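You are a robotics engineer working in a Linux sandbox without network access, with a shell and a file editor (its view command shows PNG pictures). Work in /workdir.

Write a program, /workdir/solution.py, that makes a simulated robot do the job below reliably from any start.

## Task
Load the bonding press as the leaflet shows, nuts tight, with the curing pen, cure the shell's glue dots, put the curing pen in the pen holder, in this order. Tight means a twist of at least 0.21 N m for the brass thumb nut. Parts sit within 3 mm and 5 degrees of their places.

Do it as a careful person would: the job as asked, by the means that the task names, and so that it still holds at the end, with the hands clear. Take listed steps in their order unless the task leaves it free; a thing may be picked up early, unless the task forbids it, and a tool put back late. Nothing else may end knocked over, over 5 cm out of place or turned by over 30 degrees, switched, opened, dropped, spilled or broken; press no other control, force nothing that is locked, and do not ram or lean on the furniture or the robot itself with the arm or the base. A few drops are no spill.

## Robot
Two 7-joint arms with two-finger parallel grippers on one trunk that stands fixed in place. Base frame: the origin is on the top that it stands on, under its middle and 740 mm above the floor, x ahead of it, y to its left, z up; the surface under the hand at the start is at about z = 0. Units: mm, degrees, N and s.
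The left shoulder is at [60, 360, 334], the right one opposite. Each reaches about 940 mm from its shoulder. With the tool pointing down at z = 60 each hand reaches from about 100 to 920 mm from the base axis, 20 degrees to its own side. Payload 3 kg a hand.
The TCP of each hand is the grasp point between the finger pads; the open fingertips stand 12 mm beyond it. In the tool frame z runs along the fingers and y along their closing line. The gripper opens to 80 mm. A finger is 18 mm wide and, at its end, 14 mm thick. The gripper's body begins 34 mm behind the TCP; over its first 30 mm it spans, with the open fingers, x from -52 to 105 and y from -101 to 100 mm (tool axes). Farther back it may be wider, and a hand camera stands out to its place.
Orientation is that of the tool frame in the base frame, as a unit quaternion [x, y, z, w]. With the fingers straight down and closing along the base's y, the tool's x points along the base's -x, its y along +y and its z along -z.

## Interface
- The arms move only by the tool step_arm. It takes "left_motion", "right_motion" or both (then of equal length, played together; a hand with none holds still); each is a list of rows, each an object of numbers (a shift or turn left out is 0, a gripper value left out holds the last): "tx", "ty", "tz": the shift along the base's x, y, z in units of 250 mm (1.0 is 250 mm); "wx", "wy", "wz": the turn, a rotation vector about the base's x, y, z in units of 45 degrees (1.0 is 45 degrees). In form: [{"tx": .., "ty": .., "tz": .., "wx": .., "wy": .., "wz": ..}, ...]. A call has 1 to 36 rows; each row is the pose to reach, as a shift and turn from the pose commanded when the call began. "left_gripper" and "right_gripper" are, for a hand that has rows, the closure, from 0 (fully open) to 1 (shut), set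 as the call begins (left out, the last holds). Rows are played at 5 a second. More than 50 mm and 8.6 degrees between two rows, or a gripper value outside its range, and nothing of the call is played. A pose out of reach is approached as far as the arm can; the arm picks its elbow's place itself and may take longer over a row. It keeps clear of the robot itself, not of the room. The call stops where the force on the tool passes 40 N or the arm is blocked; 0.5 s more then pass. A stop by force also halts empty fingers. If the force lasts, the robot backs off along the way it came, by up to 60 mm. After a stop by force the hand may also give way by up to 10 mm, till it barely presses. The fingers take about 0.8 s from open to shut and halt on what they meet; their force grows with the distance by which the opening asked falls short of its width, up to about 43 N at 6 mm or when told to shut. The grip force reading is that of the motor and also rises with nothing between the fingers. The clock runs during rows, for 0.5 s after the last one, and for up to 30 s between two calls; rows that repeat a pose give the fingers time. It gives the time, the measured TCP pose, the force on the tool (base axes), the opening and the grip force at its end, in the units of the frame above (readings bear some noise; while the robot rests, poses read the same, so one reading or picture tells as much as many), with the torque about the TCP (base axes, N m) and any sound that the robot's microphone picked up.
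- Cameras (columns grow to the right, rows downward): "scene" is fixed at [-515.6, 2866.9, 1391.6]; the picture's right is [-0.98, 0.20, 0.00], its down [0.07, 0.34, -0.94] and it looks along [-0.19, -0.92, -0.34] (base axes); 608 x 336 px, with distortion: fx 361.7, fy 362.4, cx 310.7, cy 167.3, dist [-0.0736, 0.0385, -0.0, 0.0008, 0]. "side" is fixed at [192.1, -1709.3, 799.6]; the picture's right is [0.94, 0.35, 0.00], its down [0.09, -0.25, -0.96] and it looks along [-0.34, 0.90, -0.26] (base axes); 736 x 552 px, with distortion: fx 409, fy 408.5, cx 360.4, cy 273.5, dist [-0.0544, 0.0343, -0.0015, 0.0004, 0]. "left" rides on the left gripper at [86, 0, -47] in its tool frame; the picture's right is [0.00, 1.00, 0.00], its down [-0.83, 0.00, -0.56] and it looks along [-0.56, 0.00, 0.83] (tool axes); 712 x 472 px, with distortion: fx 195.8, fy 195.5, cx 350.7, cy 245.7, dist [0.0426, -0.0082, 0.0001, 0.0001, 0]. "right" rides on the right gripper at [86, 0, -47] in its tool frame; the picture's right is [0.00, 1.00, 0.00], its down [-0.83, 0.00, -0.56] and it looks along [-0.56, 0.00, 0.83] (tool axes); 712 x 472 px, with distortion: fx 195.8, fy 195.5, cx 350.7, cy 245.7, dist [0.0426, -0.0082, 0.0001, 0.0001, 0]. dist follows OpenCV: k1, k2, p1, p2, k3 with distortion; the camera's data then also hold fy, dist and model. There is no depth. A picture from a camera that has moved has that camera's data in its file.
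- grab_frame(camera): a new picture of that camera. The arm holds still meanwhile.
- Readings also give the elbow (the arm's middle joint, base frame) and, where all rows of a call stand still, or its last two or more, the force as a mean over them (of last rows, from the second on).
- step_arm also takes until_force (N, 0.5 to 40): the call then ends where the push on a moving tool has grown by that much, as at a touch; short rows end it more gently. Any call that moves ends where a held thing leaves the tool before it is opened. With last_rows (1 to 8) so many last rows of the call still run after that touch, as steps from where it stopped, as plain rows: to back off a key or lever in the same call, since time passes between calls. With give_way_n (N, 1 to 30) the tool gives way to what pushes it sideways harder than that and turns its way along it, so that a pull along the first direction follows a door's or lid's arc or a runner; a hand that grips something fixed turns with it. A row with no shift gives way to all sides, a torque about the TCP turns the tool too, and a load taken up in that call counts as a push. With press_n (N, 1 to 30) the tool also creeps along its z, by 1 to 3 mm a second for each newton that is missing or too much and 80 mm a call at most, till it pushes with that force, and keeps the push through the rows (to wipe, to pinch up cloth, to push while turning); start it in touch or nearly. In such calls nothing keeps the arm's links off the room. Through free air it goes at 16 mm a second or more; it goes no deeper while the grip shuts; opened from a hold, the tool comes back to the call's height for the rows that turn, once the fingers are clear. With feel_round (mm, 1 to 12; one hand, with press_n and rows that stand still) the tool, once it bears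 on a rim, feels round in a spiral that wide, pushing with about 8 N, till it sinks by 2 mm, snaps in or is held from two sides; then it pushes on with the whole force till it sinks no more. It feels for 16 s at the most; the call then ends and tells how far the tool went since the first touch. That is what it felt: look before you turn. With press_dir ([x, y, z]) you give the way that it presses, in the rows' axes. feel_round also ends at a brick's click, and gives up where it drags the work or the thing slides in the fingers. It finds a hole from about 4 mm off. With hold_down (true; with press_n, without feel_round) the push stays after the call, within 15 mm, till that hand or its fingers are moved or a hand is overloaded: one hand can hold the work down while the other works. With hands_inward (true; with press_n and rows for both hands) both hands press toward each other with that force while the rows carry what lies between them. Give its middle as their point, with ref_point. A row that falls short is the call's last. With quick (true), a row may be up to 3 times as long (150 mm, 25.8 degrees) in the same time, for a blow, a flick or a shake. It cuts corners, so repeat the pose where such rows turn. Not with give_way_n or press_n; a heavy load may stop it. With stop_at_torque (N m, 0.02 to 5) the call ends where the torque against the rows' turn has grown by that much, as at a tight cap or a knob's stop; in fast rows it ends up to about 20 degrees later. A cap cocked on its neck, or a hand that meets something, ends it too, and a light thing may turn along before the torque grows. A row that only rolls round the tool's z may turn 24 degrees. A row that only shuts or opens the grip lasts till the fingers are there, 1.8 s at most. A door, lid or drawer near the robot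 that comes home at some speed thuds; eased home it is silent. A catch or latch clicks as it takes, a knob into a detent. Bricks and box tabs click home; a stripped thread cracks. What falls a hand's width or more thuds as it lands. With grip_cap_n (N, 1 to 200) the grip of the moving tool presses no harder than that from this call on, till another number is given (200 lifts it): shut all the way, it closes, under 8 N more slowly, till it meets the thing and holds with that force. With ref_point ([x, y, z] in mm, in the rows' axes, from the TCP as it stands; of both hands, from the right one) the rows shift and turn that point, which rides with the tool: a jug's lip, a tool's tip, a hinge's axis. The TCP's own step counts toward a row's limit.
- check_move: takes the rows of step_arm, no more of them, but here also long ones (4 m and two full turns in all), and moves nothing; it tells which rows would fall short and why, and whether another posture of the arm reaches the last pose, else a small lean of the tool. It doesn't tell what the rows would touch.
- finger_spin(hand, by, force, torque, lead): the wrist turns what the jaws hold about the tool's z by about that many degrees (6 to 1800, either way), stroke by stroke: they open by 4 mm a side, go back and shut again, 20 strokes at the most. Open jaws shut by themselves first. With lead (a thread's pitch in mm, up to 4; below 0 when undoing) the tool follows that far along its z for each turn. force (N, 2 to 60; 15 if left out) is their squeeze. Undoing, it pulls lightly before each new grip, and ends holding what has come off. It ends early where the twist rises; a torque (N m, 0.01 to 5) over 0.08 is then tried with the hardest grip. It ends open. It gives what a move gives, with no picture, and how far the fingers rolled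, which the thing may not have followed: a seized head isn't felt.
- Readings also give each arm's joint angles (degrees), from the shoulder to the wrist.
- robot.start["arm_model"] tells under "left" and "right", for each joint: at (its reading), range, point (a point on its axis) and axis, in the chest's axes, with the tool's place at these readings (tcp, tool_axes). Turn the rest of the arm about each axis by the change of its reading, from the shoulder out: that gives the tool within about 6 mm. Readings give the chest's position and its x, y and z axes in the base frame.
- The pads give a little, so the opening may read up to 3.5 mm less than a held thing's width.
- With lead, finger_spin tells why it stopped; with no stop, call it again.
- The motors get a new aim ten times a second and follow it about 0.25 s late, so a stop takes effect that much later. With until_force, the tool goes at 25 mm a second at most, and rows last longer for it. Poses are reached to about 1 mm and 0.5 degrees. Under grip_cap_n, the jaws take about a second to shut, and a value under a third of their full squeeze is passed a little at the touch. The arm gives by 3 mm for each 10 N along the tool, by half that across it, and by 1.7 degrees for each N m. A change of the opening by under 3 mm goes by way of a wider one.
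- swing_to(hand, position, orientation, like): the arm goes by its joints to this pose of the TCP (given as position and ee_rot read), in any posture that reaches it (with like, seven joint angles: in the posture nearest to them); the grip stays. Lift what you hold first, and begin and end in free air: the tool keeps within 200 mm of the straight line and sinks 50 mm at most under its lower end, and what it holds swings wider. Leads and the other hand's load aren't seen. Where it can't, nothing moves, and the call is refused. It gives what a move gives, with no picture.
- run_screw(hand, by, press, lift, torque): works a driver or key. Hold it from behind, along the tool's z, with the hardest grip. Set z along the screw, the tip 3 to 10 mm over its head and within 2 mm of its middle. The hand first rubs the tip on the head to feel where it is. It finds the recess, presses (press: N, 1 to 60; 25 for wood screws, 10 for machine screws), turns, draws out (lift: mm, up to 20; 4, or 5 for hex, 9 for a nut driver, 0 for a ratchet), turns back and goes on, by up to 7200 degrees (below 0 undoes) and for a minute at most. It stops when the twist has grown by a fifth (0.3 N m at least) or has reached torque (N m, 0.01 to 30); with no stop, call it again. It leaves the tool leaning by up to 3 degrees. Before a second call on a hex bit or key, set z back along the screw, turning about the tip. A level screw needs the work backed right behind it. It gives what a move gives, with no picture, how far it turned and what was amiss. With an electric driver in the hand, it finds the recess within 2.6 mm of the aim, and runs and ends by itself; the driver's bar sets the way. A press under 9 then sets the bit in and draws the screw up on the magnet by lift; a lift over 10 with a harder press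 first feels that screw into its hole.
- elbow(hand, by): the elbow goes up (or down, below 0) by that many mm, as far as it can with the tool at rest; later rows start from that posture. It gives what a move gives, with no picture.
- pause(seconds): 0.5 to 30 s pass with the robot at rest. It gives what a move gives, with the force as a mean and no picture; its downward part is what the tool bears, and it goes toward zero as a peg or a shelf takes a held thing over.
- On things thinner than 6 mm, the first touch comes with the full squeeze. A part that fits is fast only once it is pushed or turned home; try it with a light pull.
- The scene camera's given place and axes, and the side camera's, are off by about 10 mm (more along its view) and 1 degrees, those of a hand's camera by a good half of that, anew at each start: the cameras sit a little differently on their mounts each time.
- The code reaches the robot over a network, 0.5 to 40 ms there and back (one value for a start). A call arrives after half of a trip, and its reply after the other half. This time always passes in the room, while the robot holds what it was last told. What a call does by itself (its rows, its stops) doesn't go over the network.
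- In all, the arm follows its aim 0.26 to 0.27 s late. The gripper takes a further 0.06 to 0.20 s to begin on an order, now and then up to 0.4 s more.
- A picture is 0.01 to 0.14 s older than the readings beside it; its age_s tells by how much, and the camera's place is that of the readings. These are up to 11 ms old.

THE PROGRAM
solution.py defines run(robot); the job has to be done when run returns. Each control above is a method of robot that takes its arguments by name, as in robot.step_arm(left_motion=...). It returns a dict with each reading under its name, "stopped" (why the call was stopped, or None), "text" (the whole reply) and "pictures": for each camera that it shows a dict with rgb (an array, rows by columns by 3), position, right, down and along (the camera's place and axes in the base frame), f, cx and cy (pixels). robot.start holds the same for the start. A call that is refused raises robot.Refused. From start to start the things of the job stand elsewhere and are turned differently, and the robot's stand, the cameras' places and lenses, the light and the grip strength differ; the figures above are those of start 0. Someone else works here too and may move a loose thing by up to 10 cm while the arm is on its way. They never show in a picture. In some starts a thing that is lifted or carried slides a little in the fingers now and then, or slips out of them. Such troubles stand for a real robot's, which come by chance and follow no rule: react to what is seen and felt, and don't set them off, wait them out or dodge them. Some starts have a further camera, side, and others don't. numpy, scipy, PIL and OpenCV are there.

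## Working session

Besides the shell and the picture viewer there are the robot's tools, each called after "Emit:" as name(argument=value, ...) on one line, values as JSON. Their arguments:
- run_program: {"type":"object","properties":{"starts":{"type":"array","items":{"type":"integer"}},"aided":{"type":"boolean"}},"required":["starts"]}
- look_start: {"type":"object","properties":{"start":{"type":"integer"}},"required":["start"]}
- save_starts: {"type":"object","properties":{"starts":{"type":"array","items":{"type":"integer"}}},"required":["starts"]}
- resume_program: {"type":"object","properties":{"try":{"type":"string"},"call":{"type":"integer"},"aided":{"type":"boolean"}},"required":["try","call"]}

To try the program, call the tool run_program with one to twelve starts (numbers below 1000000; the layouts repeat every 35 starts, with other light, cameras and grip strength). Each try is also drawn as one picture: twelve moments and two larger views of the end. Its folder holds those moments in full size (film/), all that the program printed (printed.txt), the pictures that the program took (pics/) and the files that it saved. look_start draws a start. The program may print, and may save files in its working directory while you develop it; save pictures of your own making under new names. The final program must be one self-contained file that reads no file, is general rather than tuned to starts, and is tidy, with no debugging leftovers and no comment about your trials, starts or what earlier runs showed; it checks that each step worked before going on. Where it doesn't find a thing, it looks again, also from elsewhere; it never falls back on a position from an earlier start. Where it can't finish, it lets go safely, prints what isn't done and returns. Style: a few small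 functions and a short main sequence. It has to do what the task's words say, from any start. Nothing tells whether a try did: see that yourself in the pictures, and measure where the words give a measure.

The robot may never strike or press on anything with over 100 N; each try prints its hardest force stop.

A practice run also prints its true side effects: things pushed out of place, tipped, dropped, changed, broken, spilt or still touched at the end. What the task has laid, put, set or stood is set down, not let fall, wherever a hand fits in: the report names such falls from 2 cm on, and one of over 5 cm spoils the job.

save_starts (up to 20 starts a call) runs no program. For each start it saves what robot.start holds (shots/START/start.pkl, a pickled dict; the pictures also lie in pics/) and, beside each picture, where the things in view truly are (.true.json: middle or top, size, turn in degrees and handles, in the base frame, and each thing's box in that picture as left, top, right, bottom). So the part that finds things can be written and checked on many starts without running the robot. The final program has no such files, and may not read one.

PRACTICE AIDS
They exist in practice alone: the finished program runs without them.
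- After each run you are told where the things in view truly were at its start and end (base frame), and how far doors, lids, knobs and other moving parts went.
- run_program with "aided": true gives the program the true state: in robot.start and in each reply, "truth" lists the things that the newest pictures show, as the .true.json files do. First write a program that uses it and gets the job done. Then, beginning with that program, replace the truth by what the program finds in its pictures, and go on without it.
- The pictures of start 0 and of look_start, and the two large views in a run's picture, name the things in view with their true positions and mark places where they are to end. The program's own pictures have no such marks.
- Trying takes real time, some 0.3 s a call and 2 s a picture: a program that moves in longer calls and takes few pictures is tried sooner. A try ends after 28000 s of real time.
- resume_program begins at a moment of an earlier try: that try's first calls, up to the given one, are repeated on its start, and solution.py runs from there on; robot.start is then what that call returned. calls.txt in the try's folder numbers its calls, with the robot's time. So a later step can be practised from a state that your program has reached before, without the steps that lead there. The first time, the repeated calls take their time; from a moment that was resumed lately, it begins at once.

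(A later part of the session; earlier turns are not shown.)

```bash
cd /workdir; cat src/p5_work.py
```

```text
# ---------------------------------------------------------------- handling things

# How a hand stands to look at a place, by merit: its lean, and the slope at which the camera looks ahead.
STANCES = (25, -.2), (45, -.2), (10, .25), (0, .6), (0, 1.)
ASLANT = (0, .6), (0, 1.), (10, .25)
STRAIGHT_DOWN = (10, 0), (25, 0), (45, 0), (0, 0)


def lies_flat(thing):
    return thing.tilt < 4


def can_go_straight(thing):
    """Whether one grip can take a thing to its seat. A plate that has fallen on the press may lie askew."""
    return thing.kind.is_ready and lies_flat(thing) and not (thing.kind is PLATE and is_on_press(thing))


class Worker:
    """Both hands, and what they know of the bench."""

    def __init__(self, robot):
        self.robot = robot
        self.hands = [Hand(robot, 'left'), Hand(robot, 'right')]
        self.bench = None
        self.failed = []  # the poses at which the fingers did not get hold of a thing
        self.awkward = []  # things as they lay where no hand could take them on from
        self.slid = []  # from where, and on what bearing, things were slid
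        self.ways = {}  # the ways to poses that the robot has been asked about
        self.bumps = 0  # how often a hand has met something on its way
        self.amber = dict.fromkeys(DOTS)  # the glue dots that are still to be cured, each with the first views of it

    # Getting about

    def allows(self, hand, poses):
        """Asks the robot whether the arm can follow the poses without meeting itself."""
        if any(pose.is_near(other) for pose, other in product(poses, hand.unreached)):
            return False
        self.clear_way(hand)
        poses = poses if len(poses) <= 36 else [poses[int(k)] for k in np.linspace(0, len(poses) - 1, 36)]
        try:
            return 'every row is in reach' in self.robot.check_move(**{hand.name + '_motion': hand.rows(poses)})['text']
        except self.robot.Refused:
            return False

    def clear_way(self, hand):
        for other in self.hands:
            if other is not hand and not other.parked:
                self.park(other)

    def park(self, hand):
        rest = hand.unpolar(60 * hand.side, 560, 380, 45 * hand.side, 0)
        hand.follow(self.way(hand, rest) or [hand.pose.at_height(380)])
        if hand.p[2] > HIGH:
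            hand.swing_to(rest, AT_REST)
        if hand.error(rest) > 15:
            raise Trouble(f'the {hand.name} hand could not get out of the way')
        hand.parked = True

    def way(self, hand, pose, opening=None):
        if self.bench is None:
            return hand.arc(hand.pose, pose)
        return route(hand, hand.pose, pose, Room(self.bench), max(opening or 0, hand.width), hand.held,
                     HIGH if self.bumps else 100)

    def fly(self, hand, pose, opening=None):
        self.clear_way(hand)
        path = self.way(hand, pose, opening)
        hand.parked = False
        if path and not hand.follow(path, rest=1, opening=opening):
            if hand.held:
                self.check_width(hand)
            self.bumps += 1
            if self.bumps > 4:
                raise GiveUp('something keeps being in the way')
        elif path and hand.error(pose) > 15:
            hand.unreached.append(pose)
        if hand.error(pose) > 15:
            raise Trouble(f'the {hand.name} hand could not get to {pose.p.round()}')

    # Looking

    def look_from(self, hand, pose):
        with suppress(Trouble):  # a picture from short of that pose does as well
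            self.fly(hand, pose, 80)
        return hand.look()

    def view_of(self, hand, p, height, swing=0, stances=STANCES):
        """A picture of a place from that far above it, the hand swung round by about so much; None if out of reach."""
        room = Room(self.bench)
        for (lean, slope), extra in product(stances, (0, 25, -25, 55, -55)):
            pose = Pose(p, bearing(p - hand.base) + swing + extra, lean)
            pose = pose.shifted(height * (UP - slope * heading(pose.yaw)) - pose.rot.apply(CAMERA))
            if hand.slack(pose) > 0 and room(pose, 80) >= 8 and room.shows(p, pose):
                path = route(hand, hand.pose, pose, room, 80)
                if path and self.allows(hand, path):
                    return self.look_from(hand, pose)
        return None

    def views_of(self, p, height, swings, stances=STANCES):
        """Pictures of a place from several sides, by the hand that is at work if it can."""
        views = []
        for hand in sorted(self.hands, key=lambda hand: gap(p, hand.base) + 300 * hand.parked):
            views += [view for swing in swings[len(views):] if (view := self.view_of(hand, p, height, swing, stances))]
        return views

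    def survey(self, stations):
        """Pictures of the whole bench from above."""
        views = []
        for hand in self.hands:
            for azimuth, radius, lean in stations:
                views.append(self.look_from(hand, hand.unpolar(azimuth * hand.side, radius, HIGH, 45 * hand.side, lean)))
            if hand.white is None:
                hand.white = bench_colour([view for view in views if view.hand is hand])
        return views

    def get_bearings(self):
        """Finds the press, calibrates both cameras on it, and finds everything else."""
        for hand in self.hands:
            hand.follow([hand.pose.at_height(max(hand.p[2], HIGH))])
        views = self.survey(STATIONS)
        p, yaw = find_press(views)
        self.bench = Bench(Thing(PRESS, p, turn(yaw)), self.hands)
        self.bench.low += 130  # nothing else is known yet, so keep above the height of the pen
        close = []
        for hand in self.hands[::-1]:
            close += [view for height, swing, first in ((300, 0, 0), (230, -70, 2), (160, 0, 2), (230, 70, 2))
                      if (view := self.view_of(hand, p + UP * DECK, height, swing, STANCES[first:] + STANCES[:first]))]
        p, yaw = calibrate(close + over(views, p), p, yaw)
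        self.bench = Bench(Thing(PRESS, p, turn(yaw)), self.hands)
        if not self.bench.take_stock(views):
            views += self.survey(OTHER_STATIONS)
            self.bench = Bench(self.bench.press, self.hands)
            self.bench.take_stock(views)
        if not self.bench.pen_home:
            raise Trouble('the curing pen is not in sight')
        for kind in SEATS:
            for _ in SEATS[kind][len(self.bench.loose(kind)):]:
                self.find(kind, views, [self.bench.top])

    def find(self, kind, views, charts):
        """Looks closely at what may be a thing of a kind. Where it is one, notes how it lies."""
        guesses = self.bench.spot(kind, views, charts, 2, .6)[:3] + self.bench.dark_patches(kind, views, charts[0])
        for guess in distinct(guesses, 20):
            p = min((at_height(guess.p, chart.level) for chart in charts), key=lambda p: abs(p[2] - guess.p[2]))
            self.bench.things.append(guess)
            close = self.views_of(p, 150, (40, -40)) + self.views_of(p, 110, (40, -40), ASLANT)
            self.bench.things.remove(guess)
            reach = 30 + .6 * guess.kind.solids[0][2]
            things = self.bench.spot(kind, close or views, [Chart(p, (reach, reach), 2)], 1, .9)
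            again = measure(guess.kind, p, guess.yaw, close or views)
            if guess.score > 1.4 * guess.kind.sure and again.score > .6 * guess.kind.sure:
                things.append(again)
            if things:
                self.bench.things.append(replace(max(things, key=merit), checked=True))
                return

    def check_seats(self, kind):
        """Looks whether a thing has come to sit in a place that was empty. One that is a little off is pushed home."""
        for _ in range(4):
            seats = self.bench.seats(kind)
            views = self.views_of(np.mean([seat.p for seat in seats], 0), 200 if kind is PEN else 170, (0, 60, -60))
            thing, seat = max(((measure_at(seat, views), seat) for seat in seats), key=lambda pair: pair[0].score)
            if sits_in(thing, seat):
                self.bench.things.append(seat)
                return
            if kind is GLASS:  # it may lean on the pins, too far off for that fit
                thing = max([thing] + [measure(kind, seat.point([0, y, 0]), seat.yaw, views) for y in (-14, 14)], key=merit)
            if not (is_nearly_in(thing, seat) and self.nudge(thing, seat)):
                return

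    def check_pins(self):
        """Looks after any pin that no longer stands in its hole."""
        views = self.views_of(self.bench.press.point([0, 0, DECK]), 190, (0,), STRAIGHT_DOWN)
        for pin in self.bench.placed(PIN):
            if has_come_out(pin, views):
                self.find_again(pin)

    def find_near(self, kind, p, reach=170):
        """Looks for a thing round where it was: in its place, on the bench and on the press."""
        if any(gap(p, seat.p) < 60 for seat in self.bench.seats(kind)):
            self.check_seats(kind)
        if self.bench.lacks(kind):
            views, chart = self.views_of(at_height(p, 0), 270, (0, 60, -60)), Chart(at_height(p, 0), (reach, reach), 2)
            if kind is GLASS and views:
                self.bench.note_racks(views, chart)
            self.find(kind, views, [chart] + self.bench.levels())

    def find_again(self, thing, shift=0):
        self.bench.things.remove(thing)
        self.find_near(thing.kind.upright, thing.p + shift)

    def loose(self, kind):
        """The things of a kind that lie about; looks over the whole bench again if none is known."""
        for stations in OTHER_STATIONS, STATIONS:
            if not self.bench.loose(kind):
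                self.find(kind, self.survey(stations), [self.bench.top] + self.bench.levels())
        if not self.bench.loose(kind):
            raise GiveUp(f'no {kind.name} is to be found')
        return self.bench.loose(kind)

    def recheck(self, thing, view):
        """Measures a thing afresh. If it is gone from its place, looks for it and reports the trouble."""
        kind = thing.kind
        p, rot, score = fit(kind.edges, thing.p, thing.rot, [view], kind.moves, 1.)
        if score > kind.sure and gap(p, thing.p) < 3.5:
            thing.p, thing.rot = p, rot
        elif not (thing.checked and score > kind.sure / 3):
            self.find_again(thing)
            raise Trouble(f'the {kind.name} is not where it was')
        thing.checked = False

    # Taking and setting down

    def way_in(self, hand, pose, opening, room, onward=()):
        """The way down to a pose if the robot says that it can go there, and on from there; else None."""
        key = hand, *np.round([*hand.joints, *pose.p, pose.yaw, pose.lean, opening])
        if key not in self.ways:
            there = route(hand, hand.pose, hover(hand, room, pose, opening), room, opening)
            there = there and there + [pose.shifted(30 * UP), pose]
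            self.ways[key] = there if there and self.allows(hand, there) else None
        there = self.ways[key]
        return there if there and (not onward or self.allows(hand, there + onward)) else None

    def has_failed(self, pose):
        return sum(gap(pose.p, other.p) < 4 and abs(wrap(pose.yaw - other.yaw, 180)) < 25 for other in self.failed) > 1

    def choose(self, thing, goals, holds):
        """The best grip that the robot says it can make, or None."""
        room, refusals = Room(self.bench, [thing]), Counter()
        for _, grip in grips(self.hands, thing, goals, holds, room):
            hand, hold, _, take, put, goal = grip
            taking, putting = (hand, round(take.yaw), take.lean), (hand, round(put.yaw), round(put.lean), goal)
            if refusals[taking] or refusals[putting] > 1 or refusals[hand] > 60 or self.has_failed(take):
                continue
            if not (there := self.way_in(hand, take, hold.wide, room)):
                refusals.update([taking, hand])
                continue
            lifted, over = take.shifted(thing.kind.drop * UP), put.shifted(goal.kind.drop * UP)
            onward = route(hand, lifted, over, room, hold.width, hold.load(thing, take))
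            if onward and self.allows(hand, there + [lifted] + onward + [put]):
                return grip
            refusals.update([putting, hand])
        return None

    def aim(self, hand, goal):
        """The best pose in which the hand can bring what it holds to the goal, or None."""
        for end, planned in (hand.grip.goal, hand.grip.put), (hand.grip.thing, hand.grip.take):
            if goal.kind is end.kind and np.linalg.norm(goal.p - end.p) < 3:
                return pose_for(hand.held, goal, planned.yaw)
        options = puts(hand, hand.held, goal, hand.grip.hold.narrow, Room(self.bench))
        for _, pose in sorted(options, key=lambda option: option[0] + abs(wrap(option[1].yaw - hand.pose.yaw)) / 10):
            path = self.way(hand, pose.shifted(goal.kind.drop * UP))
            if path and self.allows(hand, path + [pose]):
                return pose
        return None

    def bring_over(self, hand, goal):
        if not (pose := self.aim(hand, goal)):
            raise Trouble(f'the {hand.name} hand cannot bring the {goal.kind.name} there')
        self.fly(hand, pose.shifted(goal.kind.drop * UP))

    def close_on(self, hand, pose, hold):
        """Lowers the open fingers round a thing and shuts them; False, with the hand clear again, if they miss it."""
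        hand.follow([pose.shifted(30 * UP), pose.shifted(22 * UP)], speed=25)
        hand.settle(pose.shifted(22 * UP))
        if hand.follow([pose.shifted(1.5 * UP)], speed=5, until_force=6) and hand.settle(pose):
            hand.set_opening(0)
            if -3.5 < hand.width - hold.width < 1.5:
                return True
        self.let_go(hand, hold.wide)
        self.failed.append(pose)
        return False

    def take(self, grip):
        """Looks once more, grips the thing and lifts it."""
        hand, hold, thing, planned = grip[:4]
        self.fly(hand, hover(hand, Room(self.bench, [thing]), planned, hold.wide), hold.wide)
        yaw = thing.yaw
        if thing.kind.edges:
            self.recheck(thing, hand.look())
        pose = hold.pose(thing, planned.yaw + wrap(thing.yaw - yaw, 180) * bool(hold.turns), planned.lean)
        if not self.close_on(hand, pose, hold):
            self.find_again(thing)
            raise Trouble(f'the fingers did not get hold of the {thing.kind.name}')
        hand.held, hand.grip = hold.load(thing, hand.pose), grip
        self.bench.things.remove(thing)
        hand.follow([pose.shifted(thing.kind.drop * UP)], speed=8)
        self.check_width(hand)

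    def let_go(self, hand, opening):
        if not hand.set_opening(opening):
            raise Trouble(f'the fingers of the {hand.name} hand did not open')
        hand.held = None
        hand.follow([hand.pose.shifted(12 * UP)], speed=6)
        hand.follow([hand.pose.shifted(45 * UP)], speed=25)

    def has_lost(self, hand):
        return hand.width < hand.grip.hold.width - 4.5 or 'left the' in (hand.stopped or '')

    def check_width(self, hand):
        if self.has_lost(hand):
            raise Trouble(f'the {hand.held.kind.name} slipped out of the fingers')

    def check_hold(self, hand):
        """Measures how far a held thing has slid down in the fingers."""
        self.check_width(hand)
        load, kind = hand.held.out_of(hand), hand.held.kind
        if not kind.then:
            places = [load.p - slip * UP for slip in (0, 4, 8)]
            p, _, score = best_fit(IN_HAND.get(kind, kind.edges), places, [load.rot], [hand.look()], RISE, 1.)
            if score > kind.sure / 2 and abs(p[2] - load.p[2]) > 1.3:
                hand.held = replace(load, p=p).within(hand)

    def is_down(self, hand, goal):
        def low_enough():
            return hand.held.out_of(hand).taken_as(goal.kind).p[2] < goal.p[2] + goal.kind.play

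        self.check_width(hand)
        if not low_enough():
            self.check_hold(hand)
        return low_enough()

    def lower(self, hand, goal):
        """Lowers a held thing till it bears. Where it sticks, presses; where it lands on a rim, feels for the way in."""
        self.check_hold(hand)
        pose = pose_for(hand.held, goal, hand.pose.yaw)
        start = pose.shifted((goal.kind.entry if goal.placed else 8) * UP)
        hand.follow([start], speed=12)
        hand.settle(start, .35)
        end = pose.at_height(max(pose.p[2] - 6, RIM_CLEAR if goal.kind is DISPLAY and goal.placed else 0))
        hand.follow([end], speed=2.5, until_force=4)
        for options in [{'press_n': 7}, {'press_n': 10, 'feel_round': 4}][:1 + goal.placed]:
            if self.is_down(hand, goal):
                return True
            hand.step([{}] * 6, press_dir=[0, 0, -1], **options)
        return self.is_down(hand, goal) or not goal.placed

    def carry(self, hand, goal):
        """Takes a held thing to its goal and lowers it there."""
        self.bring_over(hand, goal)
        height = hand.p[2]
        for _ in range(2):
            if self.lower(hand, goal):
                return
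            hand.follow([hand.pose.at_height(height)], speed=10)
        raise Trouble(f'the {goal.kind.name} would not go into its place')

    def set_down(self, hand, goal):
        self.carry(hand, goal)
        self.let_go(hand, hand.grip.hold.narrow)
        self.bench.things.append(goal)

    def put_back(self, hand):
        """Sets a held thing down on the bench, where it came from if that can be; the pen goes into its holder."""
        origin = hand.grip.thing
        goals = self.bench.seats(PEN) if origin.kind.upright is PEN else [] if is_on_press(origin) else [origin]
        goals += free_spots(self.bench, origin, origin.kind)
        self.set_down(hand, next((goal for goal in goals if self.aim(hand, goal)), origin))

    def slide(self, thing, shift):
        """Bears on a thing with the fingertips and slides it; False where no hand can."""
        room = Room(self.bench, [thing])
        for hand, opening, pose in islice(touches(self.hands, thing, shift, room), 200):
            if self.way_in(hand, pose, opening, room, [pose.shifted(shift / 2), pose.shifted(shift)]):
                self.fly(hand, hover(hand, room, pose, opening), opening)
                if not thing.placed:
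                    self.recheck(thing, hand.look())
                hand.follow([pose.shifted(30 * UP), pose.shifted(22 * UP)], speed=25)
                hand.settle(pose.shifted(22 * UP), 1.)
                hand.follow([pose.shifted(-12 * UP)], speed=3, until_force=2)
                steps = int(np.linalg.norm(shift) / 4) + 1
                for count in np.diff([*range(0, steps, 33), steps]):
                    path = [hand.pose.shifted(shift * max(k, 0) / steps) for k in range(-2, count + 1)]
                    hand.step(hand.rows(path), press_n=11, press_dir=[0, 0, -1])
                hand.follow([hand.pose.shifted(40 * UP)], speed=12)
                return True
        return False

    def nudge(self, thing, seat):
        """Brings home a thing that is a little off its place: the pen by its top, others under the fingertips."""
        shift = at_height(seat.p - thing.p, 0)
        if thing.kind is not PEN:
            return self.slide(replace(thing, placed=True), shift + heading(bearing(shift)))
        if grip := self.choose(replace(thing, rot=turn(bearing(shift))), [seat], [HOLDS[PEN][0]._replace(turns=(0, 180))]):
            self.fly(grip.hand, grip.take.shifted(40 * UP), grip.hold.wide)
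            if self.close_on(grip.hand, grip.take, grip.hold):
                grip.hand.follow([grip.take.shifted(shift)], speed=3, rest=2)
                self.let_go(grip.hand, grip.hold.wide)
        return bool(grip)

    def stopovers(self, thing, kind, holds):
        """Places where a thing can be set down as a kind and easily be taken on from, the best first."""
        room, prices = Room(self.bench, [thing]), {}
        spots = [spot for spot in free_spots(self.bench, thing, kind)
                 if not any(other.kind is kind and gap(other.p, spot.p) < 30 for other in self.awkward)]
        for spot in dict.fromkeys(grip.goal for _, grip in grips(self.hands, thing, spots, holds, room)):
            goals = self.bench.seats(kind.upright) if kind.is_ready else turned_about(kind.then, spot.p)
            goals += self.bench.placed(PIN) * (kind is LYING_PIN)
            prices |= {spot: price for price, _ in grips(self.hands, spot, goals, HOLDS[kind], room)[:1]}
            if len(prices) > 11:
                break
        return sorted(prices, key=prices.get)

    def move_aside(self, thing, kind, holds):
        """Sets a thing down on a stopover, as its own kind or rolled over into the next; False where no hand can."""
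        if not (grip := lies_flat(thing) and self.choose(thing, self.stopovers(thing, kind, holds), holds)):
            return False
        self.take(grip)
        self.set_down(grip.hand, grip.goal)
        grip.goal.checked = bool(kind.then)
        if kind is not thing.kind and kind.edges:
            self.find_again(grip.goal)
        return True

    def slide_out(self, thing):
        """Slides a thing that can't topple to where it can be gripped, on a way not yet tried; False where no hand can."""
        room = Room(self.bench, [thing])
        options = slides(self.bench, self.hands, thing) if thing.kind.solids[0][4] < 20 else []
        tried = [way for p, way in self.slid if gap(p, thing.p) < 8]
        options = sorted(options, key=lambda option: sum(abs(wrap(bearing(option[0]) - way)) < 40 for way in tried))
        for share, (shift, ways) in product((1, .5), options[:40]):
            if any(self.way_in(hand, pose, hold.wide, room) for _, hand, hold, pose in ways) and self.slide(thing, share * shift):
                self.slid.append((thing.p, bearing(shift)))
                self.find_again(thing, .7 * share * shift)
                return True
        return False

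    def bring_out(self, thing):
        """Rolls a fallen thing over, or moves a thing to where it is more easily taken; False where no hand can."""
        kind = thing.kind
        if not kind.is_ready and self.move_aside(thing, kind.then, HOLDS[kind]):
            return True
        self.awkward.append(thing)
        if self.move_aside(thing, kind, all_holds(kind)) or self.slide_out(thing):
            return True
        if kind is GLASS and not lies_flat(thing) and thing.tilt < 15:  # gripped as if it lay level with its lower edge
            lower = min(thing.point([0, y, 0])[2] for y in (29, -29))
            thing.p, thing.rot, thing.checked = at_height(thing.p, lower), turn(thing.yaw), True
            return self.move_aside(thing, kind, HOLDS[kind])
        return False

    def swap_for(self, thing, hole):
        """For a fallen pin that can't be brought to a hole: a grip that moves another pin there, out of one that it can reach."""
        if thing.kind is not LYING_PIN or thing in self.awkward or len(self.awkward) > 30:
            return None
        self.awkward.append(thing)
        seated = self.bench.placed(PIN)
        self.bench.things.append(hole)
        later = self.choose(thing, seated, HOLDS[LYING_PIN])
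        self.bench.things.remove(hole)
        if later:
            later.goal.checked = True
        return later and self.choose(later.goal, [hole], HOLDS[PIN])

    def pick_for(self, goals):
        """Takes up a thing of the goals' kind, in a grip that will do for one of them."""
        kind = goals[0].kind
        for _ in range(8):
            self.ways.clear()
            if kind is not PEN and len(self.bench.seats(kind)) < len(goals):
                raise Trouble(f'the {kind.name} turned up in its place')
            for thing in sorted(self.loose(kind), key=lambda thing: (thing.kind is kind, gap(thing.p, self.bench.press.p))):
                if grip := can_go_straight(thing) and self.choose(thing, goals, HOLDS[thing.kind]) or self.swap_for(thing, goals[0]):
                    self.take(grip)
                    return grip
                if self.bring_out(thing):
                    break
            else:
                if not any(map(self.bring_out, in_the_way(self.bench, self.hands, thing))):
                    self.find_again(thing)
        raise GiveUp(f'no hand can get at the {kind.name}')

    def recover(self):
        """Puts back what a hand still holds, or looks for what it has lost."""
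        for hand in self.hands:
            if hand.held and self.has_lost(hand):
                kind, p, hand.held = hand.held.kind.upright, hand.p, None
                hand.follow([hand.pose.shifted(40 * UP)], speed=15)
                known = len(self.bench.things)
                self.find_near(kind, p)
                for thing in self.bench.things[known:]:  # what has fallen into its place is taken up and set down properly
                    thing.placed = thing.placed and not self.choose(thing, [thing], HOLDS[kind])
            elif hand.held:
                self.put_back(hand)
                self.find_again(self.bench.things[-1])

    def finish(self):
        """Lets go of anything that is still held, and takes the hands out of the way."""
        for hand in self.hands:
            with suppress(Trouble, GiveUp):
                if hand.held and not self.has_lost(hand):
                    self.put_back(hand)
            with suppress(Trouble):
                if hand.held:
                    hand.follow([hand.pose.at_height(0)], speed=5, until_force=3)
                    self.let_go(hand, hand.grip.hold.narrow)
                if not hand.parked:
                    self.park(hand)
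```

```bash
cd /workdir; cat src/p1_core.py; cat src/p6_job.py
```

```text
"""Loads the bonding press, tightens its nuts, cures the glue dots and puts the curing pen back.

Lengths are in mm and angles in degrees, in the base frame unless a name says otherwise.
"""
from collections import Counter, namedtuple
from contextlib import suppress
from copy import copy
from dataclasses import dataclass, replace
from functools import lru_cache
from itertools import chain, islice, product

import cv2
import numpy as np
from scipy.ndimage import map_coordinates
from scipy.optimize import least_squares
from scipy.spatial.transform import Rotation as Rot

UP = np.array([0., 0., 1.])
CAMERA = np.array([86., 0., -47.])  # a hand camera's place in its tool frame
HIGH = 315.  # a fingertip height that clears everything on the bench
AT_REST = [25, 0, -85, 111, 0, 69, 0]  # joint angles that turn the shoulder's bulge out of the other arm's way

# Where the hands take pictures of the bench: bearing and distance from the arm's base, and lean.
STATIONS = (45, 330, 20), (18, 480, 15), (0, 330, 20), (-14, 480, 15), (-45, 520, 15), (-40, 330, 20), (-80, 300, 20)
OTHER_STATIONS = (60, 300, 25), (30, 400, 10), (5, 500, 5), (-20, 270, 30), (-30, 470, 5), (-60, 400, 15), (-70, 260, 30)


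class Trouble(Exception):
    """A step that did not work, and may be tried again."""


class GiveUp(Exception):
    """The job can't be finished."""


# ---------------------------------------------------------------- geometry

def wrap(angle, period=360.):
    return (angle + period / 2) % period - period / 2


def turn(yaw):
    return Rot.from_euler('z', yaw, degrees=True)


def heading(yaw):
    return np.array([np.cos(np.radians(yaw)), np.sin(np.radians(yaw)), 0.])


def bearing(vector):
    return np.degrees(np.arctan2(vector[1], vector[0]))


def gap(a, b):
    """Distance between two points, seen from above."""
    return float(np.hypot(a[0] - b[0], a[1] - b[1]))


def at_height(p, z):
    return np.array([p[0], p[1], z], float)


class Pose(namedtuple('Pose', 'p yaw lean')):
    """A hand's pose with level jaws. At yaw 0 its camera is on the robot's side; lean raises the camera."""

    @property
    def rot(self):
        return Rot.from_euler('yz', [180 + self.lean, self.yaw], degrees=True)

    def shifted(self, by):
        return self._replace(p=self.p + by)

    def at_height(self, z):
        return self._replace(p=at_height(self.p, z))

    def toward(self, other, share):
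        return Pose(self.p + share * (other.p - self.p), self.yaw + share * wrap(other.yaw - self.yaw),
                    self.lean + share * (other.lean - self.lean))

    def is_near(self, other):
        return np.linalg.norm(self.p - other.p) < 15 and abs(wrap(self.yaw - other.yaw)) < 15 and abs(self.lean - other.lean) < 8


# ---------------------------------------------------------------- the hands

class Hand:
    """One arm with its gripper and camera."""

    def __init__(self, robot, name):
        self.robot, self.name = robot, name
        self.side = 1 if name == 'left' else -1
        self.base = at_height(robot.start['arm_model'][name]['point'][0], robot.start['chest position'][2])
        self.mount = np.zeros(6)  # how the camera sits off its given place, in its own axes
        self.white = None  # the bench's colour in this camera
        self.held = None  # what it carries, in the tool frame
        self.grip = None  # how that was taken, and what for
        self.parked = False
        self.unreached = []  # the poses that it has fallen short of
        self.read(robot.start)

    def read(self, reply):
        self.reply = reply
        self.p = np.array(reply[self.name + '_position'], float)
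        self.rot = Rot.from_quat(reply[self.name + '_ee_rot'])
        self.width = reply[self.name + '_grip_width']
        self.joints = list(reply[self.name + '_joint angles'])
        self.stopped = reply['stopped']
        yaw = bearing(self.rot.apply([0, 1, 0])) - 90
        finger = self.rot.apply(UP)
        self.pose = Pose(self.p, yaw, np.degrees(np.arctan2(-finger @ heading(yaw), -finger[2])))

    def polar(self, pose):
        """Bearing, distance, height, wrist roll and lean of a pose, about this arm's own base."""
        azimuth = bearing(pose.p - self.base)
        return np.array([azimuth, gap(pose.p, self.base), pose.p[2],
                         wrap(pose.yaw - azimuth + 45 * self.side), pose.lean])

    def unpolar(self, azimuth, radius, z, roll, lean):
        return Pose(at_height(self.base + radius * heading(azimuth), z), azimuth + roll - 45 * self.side, lean)

    def wrist(self, pose):
        """About where the forearm ends, from the shoulder."""
        finger = pose.rot.apply(UP)
        back = pose.p - 207 * finger - self.base
        outward = at_height(back, 0) - (at_height(back, 0) @ finger) * finger
        return back - 88 * outward / np.linalg.norm(outward)

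    def slack(self, pose):
        """How far the arm stays from being folded up, stretched or out of wrist roll; below 0 it can't."""
        span = np.linalg.norm(self.wrist(pose))
        return min(span - 228, 700 - span, gap(pose.p - 207 * pose.rot.apply(UP), self.base) - 200, 2 * (156 - abs(self.polar(pose)[3])))

    def elbow_room(self, pose):
        """How far the wrist stays from crowding the other arm's base, and the forearm from crowding the trunk."""
        forearm = at_height(self.wrist(pose), 0)
        nearest = self.base + forearm * np.clip(-self.base @ forearm / (forearm @ forearm), 0, 1)
        return min(gap(pose.p - 207 * pose.rot.apply(UP), self.base * [1, -1, 1]) - 230,
                   1.5 * (gap(nearest, (np.clip(nearest[0], -96, 0), 0)) - 105))

    def is_cramped(self, pose):
        """Whether the wrist has to stay below the other arm's shoulder."""
        return self.elbow_room(pose) < -85

    def arc(self, start, end):
        """Poses on a way that is straight far from the arm's base and goes round it near by, so that the arm doesn't fold up."""
        a, b = self.polar(start), self.polar(end)
        length = np.hypot(np.radians(b[0] - a[0]) * max(a[1], b[1]), np.linalg.norm((b - a)[1:3]))
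        count = int(max(length / 40, np.hypot(abs(b[0] - a[0] + b[3] - a[3]), b[4] - a[4]) / 7.5)) + 1
        poses = []
        for k in range(1, count):
            step = a + (b - a) * k / count
            half, off = np.radians([min(abs(b[0] - a[0]) / 2, 80), min(abs(step[0] - (a[0] + b[0]) / 2), 80)])
            step[1] = max(step[1] * np.cos(half) / np.cos(off), min(step[1], 400))
            while step[1] < 400 and abs(step[3]) < 150 and self.slack(self.unpolar(*step)) < 0:
                step[1] += 5
            poses.append(self.unpolar(*step))
        return poses + [end]

    def rows(self, poses):
        rows, last = [], np.zeros(3)
        for pose in poses:
            spin = (pose.rot * self.rot.inv()).as_rotvec(degrees=True)
            if np.linalg.norm(spin - last) > 180:  # a turn that goes on past half a circle
                spin *= 1 - 360 / np.linalg.norm(spin)
            rows.append(dict(zip(('tx', 'ty', 'tz', 'wx', 'wy', 'wz'), map(float, [*(pose.p - self.p) / 250, *spin / 45]))))
            last = spin
        return rows

    def call(self, control, **arguments):
        try:
            self.read(control(**arguments))
        except self.robot.Refused as refusal:
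            raise Trouble(f'the robot refused a move: {refusal}') from refusal

    def step(self, rows, opening=None, **options):
        if opening is not None:
            options[self.name + '_gripper'] = float(np.clip(1 - opening / 80, 0, 1))
        self.call(self.robot.step_arm, **{self.name + '_motion': rows}, **options)

    def follow(self, poses, speed=42, rest=0, opening=None, **options):
        """Moves through the poses, by at most `speed` mm a row; False where something stopped it."""
        path, last = [], self.pose
        for pose in poses:
            angle = np.hypot(wrap(pose.yaw - last.yaw), pose.lean - last.lean)
            count = int(max(np.linalg.norm(pose.p - last.p) / speed, angle / 7.8)) + 1
            path += [last.toward(pose, k / count) for k in range(1, count + 1)]
            last = pose
        path += [last] * rest
        while path:
            count = min(len(path), 36)
            while sum(abs(wrap(b.yaw - a.yaw)) for a, b in zip(path, path[1:count])) > 150:
                count -= 1
            self.step(self.rows(path[:count]), opening, **options)
            if self.stopped:
                return False
            path = path[count:]
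            if path and np.linalg.norm(path[0].p - self.p) > 48:
                return self.follow(path, speed, 0, opening, **options)
        return True

    def error(self, pose):
        return max(np.linalg.norm(pose.p - self.p), 2 * np.degrees((pose.rot * self.rot.inv()).magnitude()))

    def settle(self, pose, within=.5):
        """Corrects the small error that a move leaves."""
        for _ in range(4):
            if self.error(pose) < within or not self.follow([pose], speed=15, rest=1):
                break
        return self.error(pose) < within + 1.5

    def unwind(self):
        """Rolls the wrist back toward the middle of its range."""
        by = -self.side * (self.joints[6] + 45)
        self.follow([self.pose._replace(yaw=self.pose.yaw + by * k) for k in (.5, 1)])

    def swing_to(self, pose, joints):
        self.call(self.robot.swing_to, hand=self.name, position=pose.p.tolist(), orientation=pose.rot.as_quat().tolist(), like=joints)

    def set_opening(self, opening):
        """Opens or shuts the fingers. A stop by force halts them, so then it eases off and asks again."""
        for rise in 0, .5, .5, 1, 1:
            self.step([{'tz': rise / 250}] * (2 + int(abs(opening - self.width) / 25)), opening)
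            if not self.stopped:
                return True
        return False

    def look(self):
        return View(self.robot.grab_frame(camera=self.name)['pictures'][self.name], self)


class View:
    """A hand camera's picture, with the way between its pixels and the room."""

    def __init__(self, picture, hand):
        self.picture, self.hand, self.pose = picture, hand, hand.pose
        self.rgb = picture['rgb']
        self.given = np.array([picture['right'], picture['down'], picture['along']]).T
        self.lens = hand.p + hand.rot.apply(CAMERA)
        height, width = self.rgb.shape[:2]
        self.open = np.zeros((height, width), bool)  # off the picture's rim and clear of the hand's own fingers
        self.open[3:int(.64 * height), 3:-3] = True
        self.open[3:int(.9 * height), abs(np.arange(width) - picture['cx']) < .9 * hand.width] = True

    def without(self, mask):
        """The view with a part of it painted over in the colours round that part."""
        view, kept = copy(self), np.float32(~mask)
        paint = cv2.blur(self.rgb * kept[..., None], (25, 25)) / (cv2.blur(kept, (25, 25))[..., None] + 1e-6)
        view.rgb, view.open = np.where(mask[..., None], np.uint8(paint + .5), self.rgb), self.open & ~mask
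        return view

    @property
    def eye(self):
        return self.lens + self.given @ self.hand.mount[:3]

    @property
    def axes(self):
        return self.given @ cv2.Rodrigues(np.radians(self.hand.mount[3:]))[0]

    def distort(self, x, y):
        k1, k2, p1, p2 = self.picture.get('dist', [0] * 4)[:4]
        r = x * x + y * y
        gain = 1 + (k1 + k2 * r) * r
        return x * gain + 2 * p1 * x * y + p2 * (r + 2 * x * x), y * gain + 2 * p2 * x * y + p1 * (r + 2 * y * y)

    def pixels(self, points):
        x, y, z = np.tensordot(self.axes, points - self.eye, (0, -1))
        depth = np.maximum(z, np.sqrt(x * x + y * y) / 2.4 + 1e-6)
        x, y = self.distort(x / depth, y / depth)
        p = self.picture
        return np.stack([p['cx'] + p['f'] * x, p['cy'] + p.get('fy', p['f']) * y], -1)

    def rays(self, pixels):
        p, pixels = self.picture, np.asarray(pixels, float)
        x, y = u, v = (pixels[..., 0] - p['cx']) / p['f'], (pixels[..., 1] - p['cy']) / p.get('fy', p['f'])
        for _ in range(8):
            a, b = self.distort(x, y)
            x, y = x + u - a, y + v - b
        return np.stack([x, y, np.ones_like(x)], -1) @ self.axes.T

    def sees(self, points):
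        u, v = np.moveaxis(self.pixels(points), -1, 0).astype(int)
        return self.open[v.clip(0, self.open.shape[0] - 1), u.clip(0, self.open.shape[1] - 1)]

    def remoteness(self, points):
        """Low for what the camera sees from near and from above."""
        return np.sqrt((points - self.eye) ** 2 @ [2.2, 2.2, 1])

    def sample(self, image, points):
        pixels = self.pixels(points).astype(np.float32)
        if pixels.ndim == 3:
            return cv2.remap(image, pixels, None, cv2.INTER_LINEAR, borderMode=cv2.BORDER_REPLICATE)
        return map_coordinates(image, pixels.T[::-1], order=1, mode='nearest')
# ---------------------------------------------------------------- the job

def place(worker, hand, seat):
    """Sets a held thing into its place and looks whether it sits there."""
    worker.set_down(hand, seat)
    if not sits_in(measure_at(seat, [hand.look()]), seat):
        worker.find_again(seat)
    if any(gap(seat.p, empty.p) < 1 for empty in worker.bench.seats(seat.kind)):
        raise Trouble(f'the {seat.kind.name} does not sit in its place')


def load(worker, kind):
    """Fills the places of a kind, after that of any pin that has come out."""
    while seats := worker.bench.seats(PIN) or worker.bench.seats(kind):
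        grip = worker.pick_for(seats)
        place(worker, grip.hand, grip.goal)
        if grip.goal.kind in (SHELL, GLASS, PLATE):
            worker.check_pins()


def spin(worker, hand, nut, by, **limit):
    """Turns the nut that is between the fingers, lets go and sees how far down it is. Tells what stopped it, if anything."""
    hand.call(hand.robot.finger_spin, hand=hand.name, by=min(by, 1260), lead=PITCH, force=SPIN_GRIP, **limit)
    stopped = hand.stopped or ''
    worker.let_go(hand, hand.width)
    hand.unwind()
    places = [at_height(nut.p, z) for z in (NUT_SEAT, 102, STUD_START)]
    p, _, score = best_fit(NUT.edges, places, [nut.rot], [hand.look()], RISE, 1.)
    if score < NUT.sure / 2:
        p, _, score = best_fit(NUT.edges, places, [nut.rot], worker.views_of(nut.p, 130, (0, 70), STANCES[::-1]), RISE, 1.)
    if score < NUT.sure / 2:
        worker.find_again(nut)
        raise Trouble('a thumb nut is not on its stud')
    nut.p = p
    return stopped


def grip_nut(worker, nut):
    """Takes hold of a nut on its stud."""
    grip = worker.choose(nut, [nut], HOLDS[NUT])
    if not grip:
        raise GiveUp('no hand can get at a thumb nut')
    worker.fly(grip.hand, grip.take.shifted(40 * UP), grip.hold.wide)
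    if not worker.close_on(grip.hand, grip.take.at_height(max(grip.take.p[2], NUT_SEAT + 15.5)), grip.hold):
        raise Trouble('the fingers did not get hold of a thumb nut')
    return grip.hand


def withstands(worker, nut, twist):
    """Turns a nut on slowly with the hardest grip, and tells whether the twist rises that high."""
    hand = grip_nut(worker, nut)
    hand.step([{}] * 3)
    borne = hand.reply[hand.name + '_torque'][2]
    hand.step(hand.rows([hand.pose._replace(yaw=hand.pose.yaw - 2.5 * k) for k in range(1, 29)]), stop_at_torque=max(twist - borne, .05))
    firm = 'torque' in (hand.stopped or '')
    worker.let_go(hand, HOLDS[NUT][0].narrow)
    return firm


def is_tight(worker, nut):
    return withstands(worker, nut, TWIST) or withstands(worker, nut, LEAST_TWIST)


def start_nuts(worker):
    while seats := worker.bench.seats(NUT):
        grip = worker.pick_for(seats)
        worker.carry(grip.hand, grip.goal)
        worker.bench.things.append(grip.goal)
        spin(worker, grip.hand, grip.goal, 1080)


def tighten_nuts(worker):
    """Runs both nuts down to just above the plate, so that it stays level, and then tightens them in turn."""
    start_nuts(worker)
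    first, second = worker.bench.placed(NUT)
    for nut in second, first:
        for _ in range(3):
            if nut.p[2] < NUT_SEAT + .6 or spin(worker, grip_nut(worker, nut), nut, (nut.p[2] - NUT_SEAT) / PITCH * 360):
                break
    for _ in range(5):
        for nut in first, second:
            spin(worker, grip_nut(worker, nut), nut, 720, torque=TWIST)
        if is_tight(worker, first) and is_tight(worker, second):
            break
    else:
        raise GiveUp('a thumb nut does not get tight')
    if max(first.p[2], second.p[2]) > NUT_SEAT + 4:
        raise GiveUp('a thumb nut is stuck above the plate')


def redness(view, p):
    """How red a glue dot's hole in the plate looks, on its floor and on its wall."""
    p, _, _ = fit(EYELET, at_height(p, NUT_SEAT), turn(0), [view], SHIFT, 1.)
    points = p + np.multiply.outer((0, 1.5, 3, 6.2, 6.7), [heading(a) for a in range(0, 360, 10)])
    return np.log(view.sample(np.float32(view.rgb), points).mean(1)).mean(0) @ [1, -.5, -.5]


def is_pale(worker, dot):
    """Tells whether a glue dot looks less red than at the first look. It may lie in the shade, so it is seen from two sides."""
    p = worker.bench.press.point([*dot, SHELL_RIM])
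    if not worker.amber[dot]:
        worker.amber[dot] = worker.views_of(p, 125, (0, 80), STRAIGHT_DOWN)
        if not worker.amber[dot]:
            raise Trouble('a glue dot is not in sight')
        return False
    return any(redness(worker.look_from(view.hand, view.pose), p) < redness(view, p) - .012 for view in worker.amber[dot])


def shine_on(worker, hand, spot):
    """Holds the pen's tip over a glue dot."""
    worker.bring_over(hand, spot)
    worker.check_hold(hand)
    pose = pose_for(hand.held, spot, hand.pose.yaw)
    hand.follow([pose], speed=8, until_force=4)
    hand.settle(pose)
    hand.call(worker.robot.pause, seconds=4.5)
    hand.follow([pose.shifted(35 * UP)], speed=15)


def cure(worker):
    """Cures the dots that are still amber and puts the pen back, till all of them are pale."""
    for _ in range(4):
        load(worker, PEN)
        for dot in list(worker.amber):
            if is_pale(worker, dot):
                del worker.amber[dot]
        if not worker.amber:
            return
        spots = [Thing(PEN, worker.bench.press.point([*dot, NUT_SEAT + 10]), turn(0)) for dot in worker.amber]
        spots.sort(key=lambda spot: -abs(spot.p[1]) + spot.p[0])  # the one next to an arm's base decides the grip
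        hand = worker.pick_for(spots[:1]).hand
        for spot in spots:
            shine_on(worker, hand, spot)
        place(worker, hand, worker.bench.seats(PEN)[0])
    raise GiveUp('a glue dot still looks amber')


STEPS = [('finding the press and the parts', Worker.get_bearings),
         *((f'loading the {kind.name}' + 's' * (kind is PIN), load, kind) for kind in (PIN, SHELL, DISPLAY, GLASS, PLATE)),
         ('tightening the nuts', tighten_nuts),
         ('curing the glue dots and putting the pen back', cure)]


def retry(worker, step, *arguments):
    for _ in range(25):
        try:
            worker.recover()
            return step(worker, *arguments)
        except Trouble as trouble:
            print('Trying again:', trouble)
    raise GiveUp('it kept going wrong')


def run(robot):
    worker = Worker(robot)
    for number, (_, *step) in enumerate(STEPS):
        try:
            retry(worker, *step)
        except GiveUp as reason:
            print(f'Stopped, since {reason}. Not done:', ', '.join(name for name, *_ in STEPS[number:]))
            break
    worker.finish()
```

```bash
cd /workdir; cat dev.py; cat h_log.py | head -80
```

```text
import pickle,glob,time,sys,os
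from lib import *
np.set_printoptions(precision=2,suppress=True,linewidth=160)
def mkhands(s=0):
    class Rb: pass
    rb=Rb(); rb.start=pickle.load(open(f'shots/{s%35}/start.pkl','rb'))
    return {n:Hand(rb,n) for n in ('left','right')}
def load(s,run='01[67]'):
    log,truth=pickle.load(open(glob.glob(f'runs/{run}_start{s}/log.pkl')[0],'rb')); H=mkhands(s); out=[]
    for tag,n,p,pose,w in log:
        p=dict(p); p['rgb']=cv2.imdecode(p['rgb'],1); H[n].pose=Pose(*pose); H[n].width=w; H[n].p=H[n].pose.p
        H[n].rot=Rot.from_matrix(np.array([p['right'],p['down'],p['along']]).T@np.array([[0,1,0],[-.8277,0,-.5611],[-.5611,0,.8277]]))
        v=View(p,H[n]); v.tool=H[n].pose; v.tag=tag; out.append(v)
    return H,out,truth
def save(n,im): cv2.imwrite('v/'+n+'.png',np.ascontiguousarray(np.clip(im,0,255).astype(np.uint8)[...,::-1] if im.ndim==3 else np.clip(im,0,255).astype(np.uint8)))
def ortho(v,c,z,hx,hy,res,im=None):
    a,b=np.meshgrid(np.arange(-hx,hx+1e-6,res),np.arange(-hy,hy+1e-6,res),indexing='ij')
    uv=v.pixels(np.stack([c[0]+a,c[1]+b,z+0*a],-1)).astype(np.float32)
    return cv2.remap(v.rgb if im is None else im,uv[...,0],uv[...,1],cv2.INTER_CUBIC)
def tile(ims,n):
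    ims=list(ims)
    while len(ims)%n: ims.append(ims[0]*0)
    return np.vstack([np.hstack(ims[i:i+n]) for i in range(0,len(ims),n)])
STARTS=[0,1,2,3,4,5,6,7,8,9,10,11,12,13,33]

def loadc(s):
    H,V,T=load(s); q,y,c=pickle.load(open('cal.pkl','rb'))[s]
    for n in H: H[n].mount,H[n].white=c[n]
    return H,V,T,(q,y)
def tof(T,v): 
    ts=[t for t in T if t['name']==v.tag]; return min(ts,key=lambda t:gap(t['centre'],v.tool.p))
STARTS.remove(12)

def runpics(run):
    d=glob.glob(f'runs/{run}*')[0] if not os.path.isdir(f'runs/{run}') else f'runs/{run}'
    P,cal=pickle.load(open(d+'/pics.pkl','rb')); s=int(d.split('start')[1]); H=mkhands(0); out=[]
    for n in H: H[n].mount,H[n].white=cal[n]
    for n,p,pose,q,w,T,held in P:
        p=dict(p); p['rgb']=cv2.imdecode(p['rgb'],1); h=H[n]; h.pose=Pose(*pose); h.p=h.pose.p; h.rot=Rot.from_quat(q); h.width=w
        v=View(p,h); v.tool=h.pose; v.T=T; v.held=held; v.trot=h.rot; v.number=len(out); out.append(v)
    return H,out
def zoom(v,p,half=40,k=4):
    u=v.pixels(np.array(p,float)).round().astype(int)
    im=cv2.copyMakeBorder(v.rgb,half,half,half,half,cv2.BORDER_CONSTANT); u=np.clip(u,0,[v.rgb.shape[1]-1,v.rgb.shape[0]-1])
    return cv2.resize(im[u[1]:u[1]+2*half,u[0]:u[0]+2*half],None,fx=k,fy=k,interpolation=cv2.INTER_CUBIC)

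KINDS={k.name:k for k in (PIN,SHELL,DISPLAY,GLASS,PLATE,NUT,PEN)}
TN = {'locating pin': 'locating pin', 'shell': 'grey cover shell', 'display': 'green display', 'glass': 'cover glass',
      'pressure plate': 'black pressure plate', 'thumb nut': 'brass thumb nut', 'curing pen': 'curing pen'}
def true_near(v,kind,p):
    ts=[t for t in v.T if t['name']==TN[kind.name]]
    return min(ts,key=lambda t:np.linalg.norm(np.array(t['centre'])-p)) if ts else None

ALLK={k.name:k for k in vars(sys.modules['lib']).values() if isinstance(k,Kind)}
def loadstate(run):
    S=pickle.load(open(f'states/{run}.pkl','rb'))
    class Rb: pass
    rb=Rb(); rb.start=S['start']; w=Worker(rb); mk=lambda f:Thing(ALLK[f[0]],f[1],Rot.from_quat(f[2]),f[3],placed=f[4])
    b=w.bench=Bench(mk(S['fixed'][0]),w.hands); b.fixed=[mk(f) for f in S['fixed']]; b.things=[mk(f) for f in S['things']]; b.low=np.float32(cv2.imdecode(S['low'],0)); b.pen_home=mk(S['pen'])
    for h in w.hands:
        h.pose=h.unpolar(60*h.side,560,380,45*h.side,0); h.p=h.pose.p; h.rot=h.pose.rot; h.parked=True
    return w
def plan_view(b,c=None,half=(330,560),k=1.5):
    c=b.press.p if c is None else c
    ch=Chart((c[0],c[1],0),half,2/k); h=b.heights()[b.cells(ch.points(0))]
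    im=cv2.applyColorMap(np.uint8(np.sqrt(np.minimum(h,200)/200)*255),cv2.COLORMAP_JET)[...,::-1].copy(); im[h==0]=230
    return im[::-1,::-1]
# ---- development log
import re, time, pickle, traceback
np.set_printoptions(precision=1, suppress=True, linewidth=200)
LOG = open('log.txt', 'w'); DEPTH = [0]; TRUTH = []; PICS = []; T0 = time.time(); CLOCK = [0]; AIDED = [0]
TN = {'locating pin': 'locating pin', 'shell': 'grey cover shell', 'display': 'green display', 'glass': 'cover glass',
      'pressure plate': 'black pressure plate', 'thumb nut': 'brass thumb nut', 'curing pen': 'curing pen', 'fallen pin': 'locating pin', 'fallen pen': 'curing pen'}
def say(*a): print(f'{CLOCK[0]:5.0f} ' + ' ' * DEPTH[0] + ' '.join(map(str, a)), file=LOG, flush=True)
def brief(x):
    if isinstance(x, Pose): return f'({x.p[0]:.1f},{x.p[1]:.1f},{x.p[2]:.1f} y{wrap(x.yaw):.0f} l{x.lean:.0f})'
    if isinstance(x, Thing): return f'<{x.kind.name.split()[-1]} {x.p}' + (f' y{x.yaw:.1f}' if x.kind.period else '') + (f' t{x.tilt:.1f}' if x.tilt > .3 else '') + (f' s{x.score:.2f} m{x.mark:.2f}>' if x.score else '>')
    if isinstance(x, Grip): return f'[{x.hand.name[0]} w{x.hold.wide} {brief(x.take)}->{brief(x.put)}]'
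    if isinstance(x, (Hand, Kind)): return x.name
    if isinstance(x, (Worker, Bench, Room, Chart, Hold)): return ''
    if isinstance(x, View): return f'#{x.number}'
    if isinstance(x, (float, np.floating)): return f'{x:.2f}'
    if isinstance(x, Rot): return ''
    if isinstance(x, np.ndarray): return str(x)
    if isinstance(x, (list, tuple)): return '[' + ' '.join(brief(y) for y in x[:1 if x and isinstance(x[0], Thing) and not x[0].score else 6]) + ']'
    return str(x)
def truth_of(kind, p):
    ts = [t for t in TRUTH if t['name'] == TN.get(kind.upright.name)]
    if not ts: return ''
    t = min(ts, key=lambda t: np.linalg.norm(np.array(t['centre']) - p))
    return f"TRUE{t['centre']} y{t['yaw']} t{t['tilt']} z{t['foot_top_z']}"
def traced(owner, name, after=None):
    f = getattr(owner, name) if owner else globals()[name]
    def g(*a, **k):
        say(name, *filter(None, map(brief, a))); DEPTH[0] += 1
        try: r = f(*a, **k)
        except (Trouble, GiveUp) as e: say('!!', name, e); raise
        finally: DEPTH[0] -= 1
        note = after(r, *a) if after else ''
        if r is not None or note: say(' ->', brief(r) if r is not None else '', note)
        return r
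    setattr(owner, name, g) if owner else globals().__setitem__(name, g)
_look = Hand.look
def look(h):
    r = h.robot.grab_frame(camera=h.name); v = View(r['pictures'][h.name], h); v.number = len(PICS); TRUTH[:] = r.get('truth', [])
    p = dict(v.picture); p['rgb'] = cv2.imencode('.png', p['rgb'])[1]
    PICS.append((h.name, p, tuple(h.pose), h.rot.as_quat(), h.width, list(TRUTH), (h.held.kind.name, h.held.p, h.held.rot.as_quat()) if h.held else None))
    return v
Hand.look = look
_read = Hand.read
def read(h, reply):
    _read(h, reply); CLOCK[0] = reply['clock']
    if 'fingers rolled' in reply: say('SPUN', brief(h.pose), 'rolled', reply['fingers rolled'], 'strokes', reply.get('strokes'), reply[h.name + '_joint angles'], reply[h.name + '_torque'], reply.get('sound', ''))
    for l in reply['text'].split('\n'):
        if re.match('sound|heard|microphone', l): say('SOUND', l[:100])
    far = [l[:200] for l in reply['text'].split('\n') if 'out of reach' in l]
    if h.stopped or far: say('STOP', h.name[0], brief(h.pose), 'F', reply[h.name + '_wrist_force'], re.sub(r'stopped in row |\(\w+ hand\)|the force on the tool changed.*|; the comm.*', '', h.stopped or '')[:120], *far, reply[h.name + '_joint angles'] if far else '')
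Hand.read = read
def mid(h): return h.p + h.rot.apply(h.held.point([0, 0, max(s[4] for s in h.held.kind.solids) / 2]))
traced(Worker, 'recheck', lambda r, w, t, v: brief(t) + truth_of(t.kind, t.p))
traced(Worker, 'take', lambda r, w, g: f'width {g.hand.width} force {g.hand.reply[g.hand.name + "_finger_force"]}')
traced(Worker, 'check_hold', lambda r, w, h: f'#{len(PICS)-1} w{h.width} held {h.held.p} centre {mid(h)} ' + truth_of(h.held.kind, h.p))
traced(Worker, 'lower', lambda r, w, h, *a: brief(h.pose) + f" F{h.reply[h.name + '_wrist_force']}")
traced(Worker, 'get_bearings', lambda r, w: '\n'.join(map(brief, w.bench.fixed[:1] + w.bench.fixed[5:] + w.bench.things)) + str([h.mount for h in w.hands]))
def found(r, w, kind, *a):
    ts = {(tuple(t['centre']), t['yaw'], t['tilt'], tuple(t['foot_top_z'])) for P in PICS[-3:] for t in P[5] if t['name'] == TN[kind.name]}
    return 'KNOWN ' + ' '.join(t.kind.name.replace(' ', '_') + brief(t) + 'P' * t.placed for t in w.bench.things[-1:] if t.kind.upright is kind) + ' TRUE ' + ' '.join(str(t) for t in ts if all(gap(t[0], k.p) > 4 for k in w.bench.things[:-1] if k.kind.upright is kind))
traced(Worker, 'find_near', found)
for n in ('choose', 'bring_out', 'move_aside', 'slide', 'survey', 'put_back', 'check_pins', 'nudge'): traced(Worker, n)
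_swap = Worker.swap_for
def swap_for(w, t, h):
    r = _swap(w, t, h)
    if r: say('SWAP', brief(r))
    return r
Worker.swap_for = swap_for
traced(Bench, 'search'); traced(Bench, 'dark_patches')
traced(None, 'measure_at', lambda r, g, v: f'off {r.p - g.p} ' + truth_of(g.kind, g.p))
traced(None, 'spin', lambda r, w, h, g, *a: brief(g) + truth_of(g.kind, g.p) + f' j7 {h.joints[6]}')
traced(None, 'is_pale')
_red = redness
def redness(view, p):
    r = _red(view, p); say('red', brief(view), brief(view.pose), f'{r:.3f}'); return r
for n in ('load', 'cure'): traced(None, n)
traced(None, 'withstands', lambda r, w, n, t: str([h.reply[h.name + '_torque'][2] for h in w.hands if not h.parked]))
STEPS = [(n, globals().get(f.__name__) or getattr(Worker, f.__name__), *a) for n, f, *a in STEPS]
_W = Worker.__init__
def W(w, robot): _W(w, robot); globals()['WORKER'] = w
```

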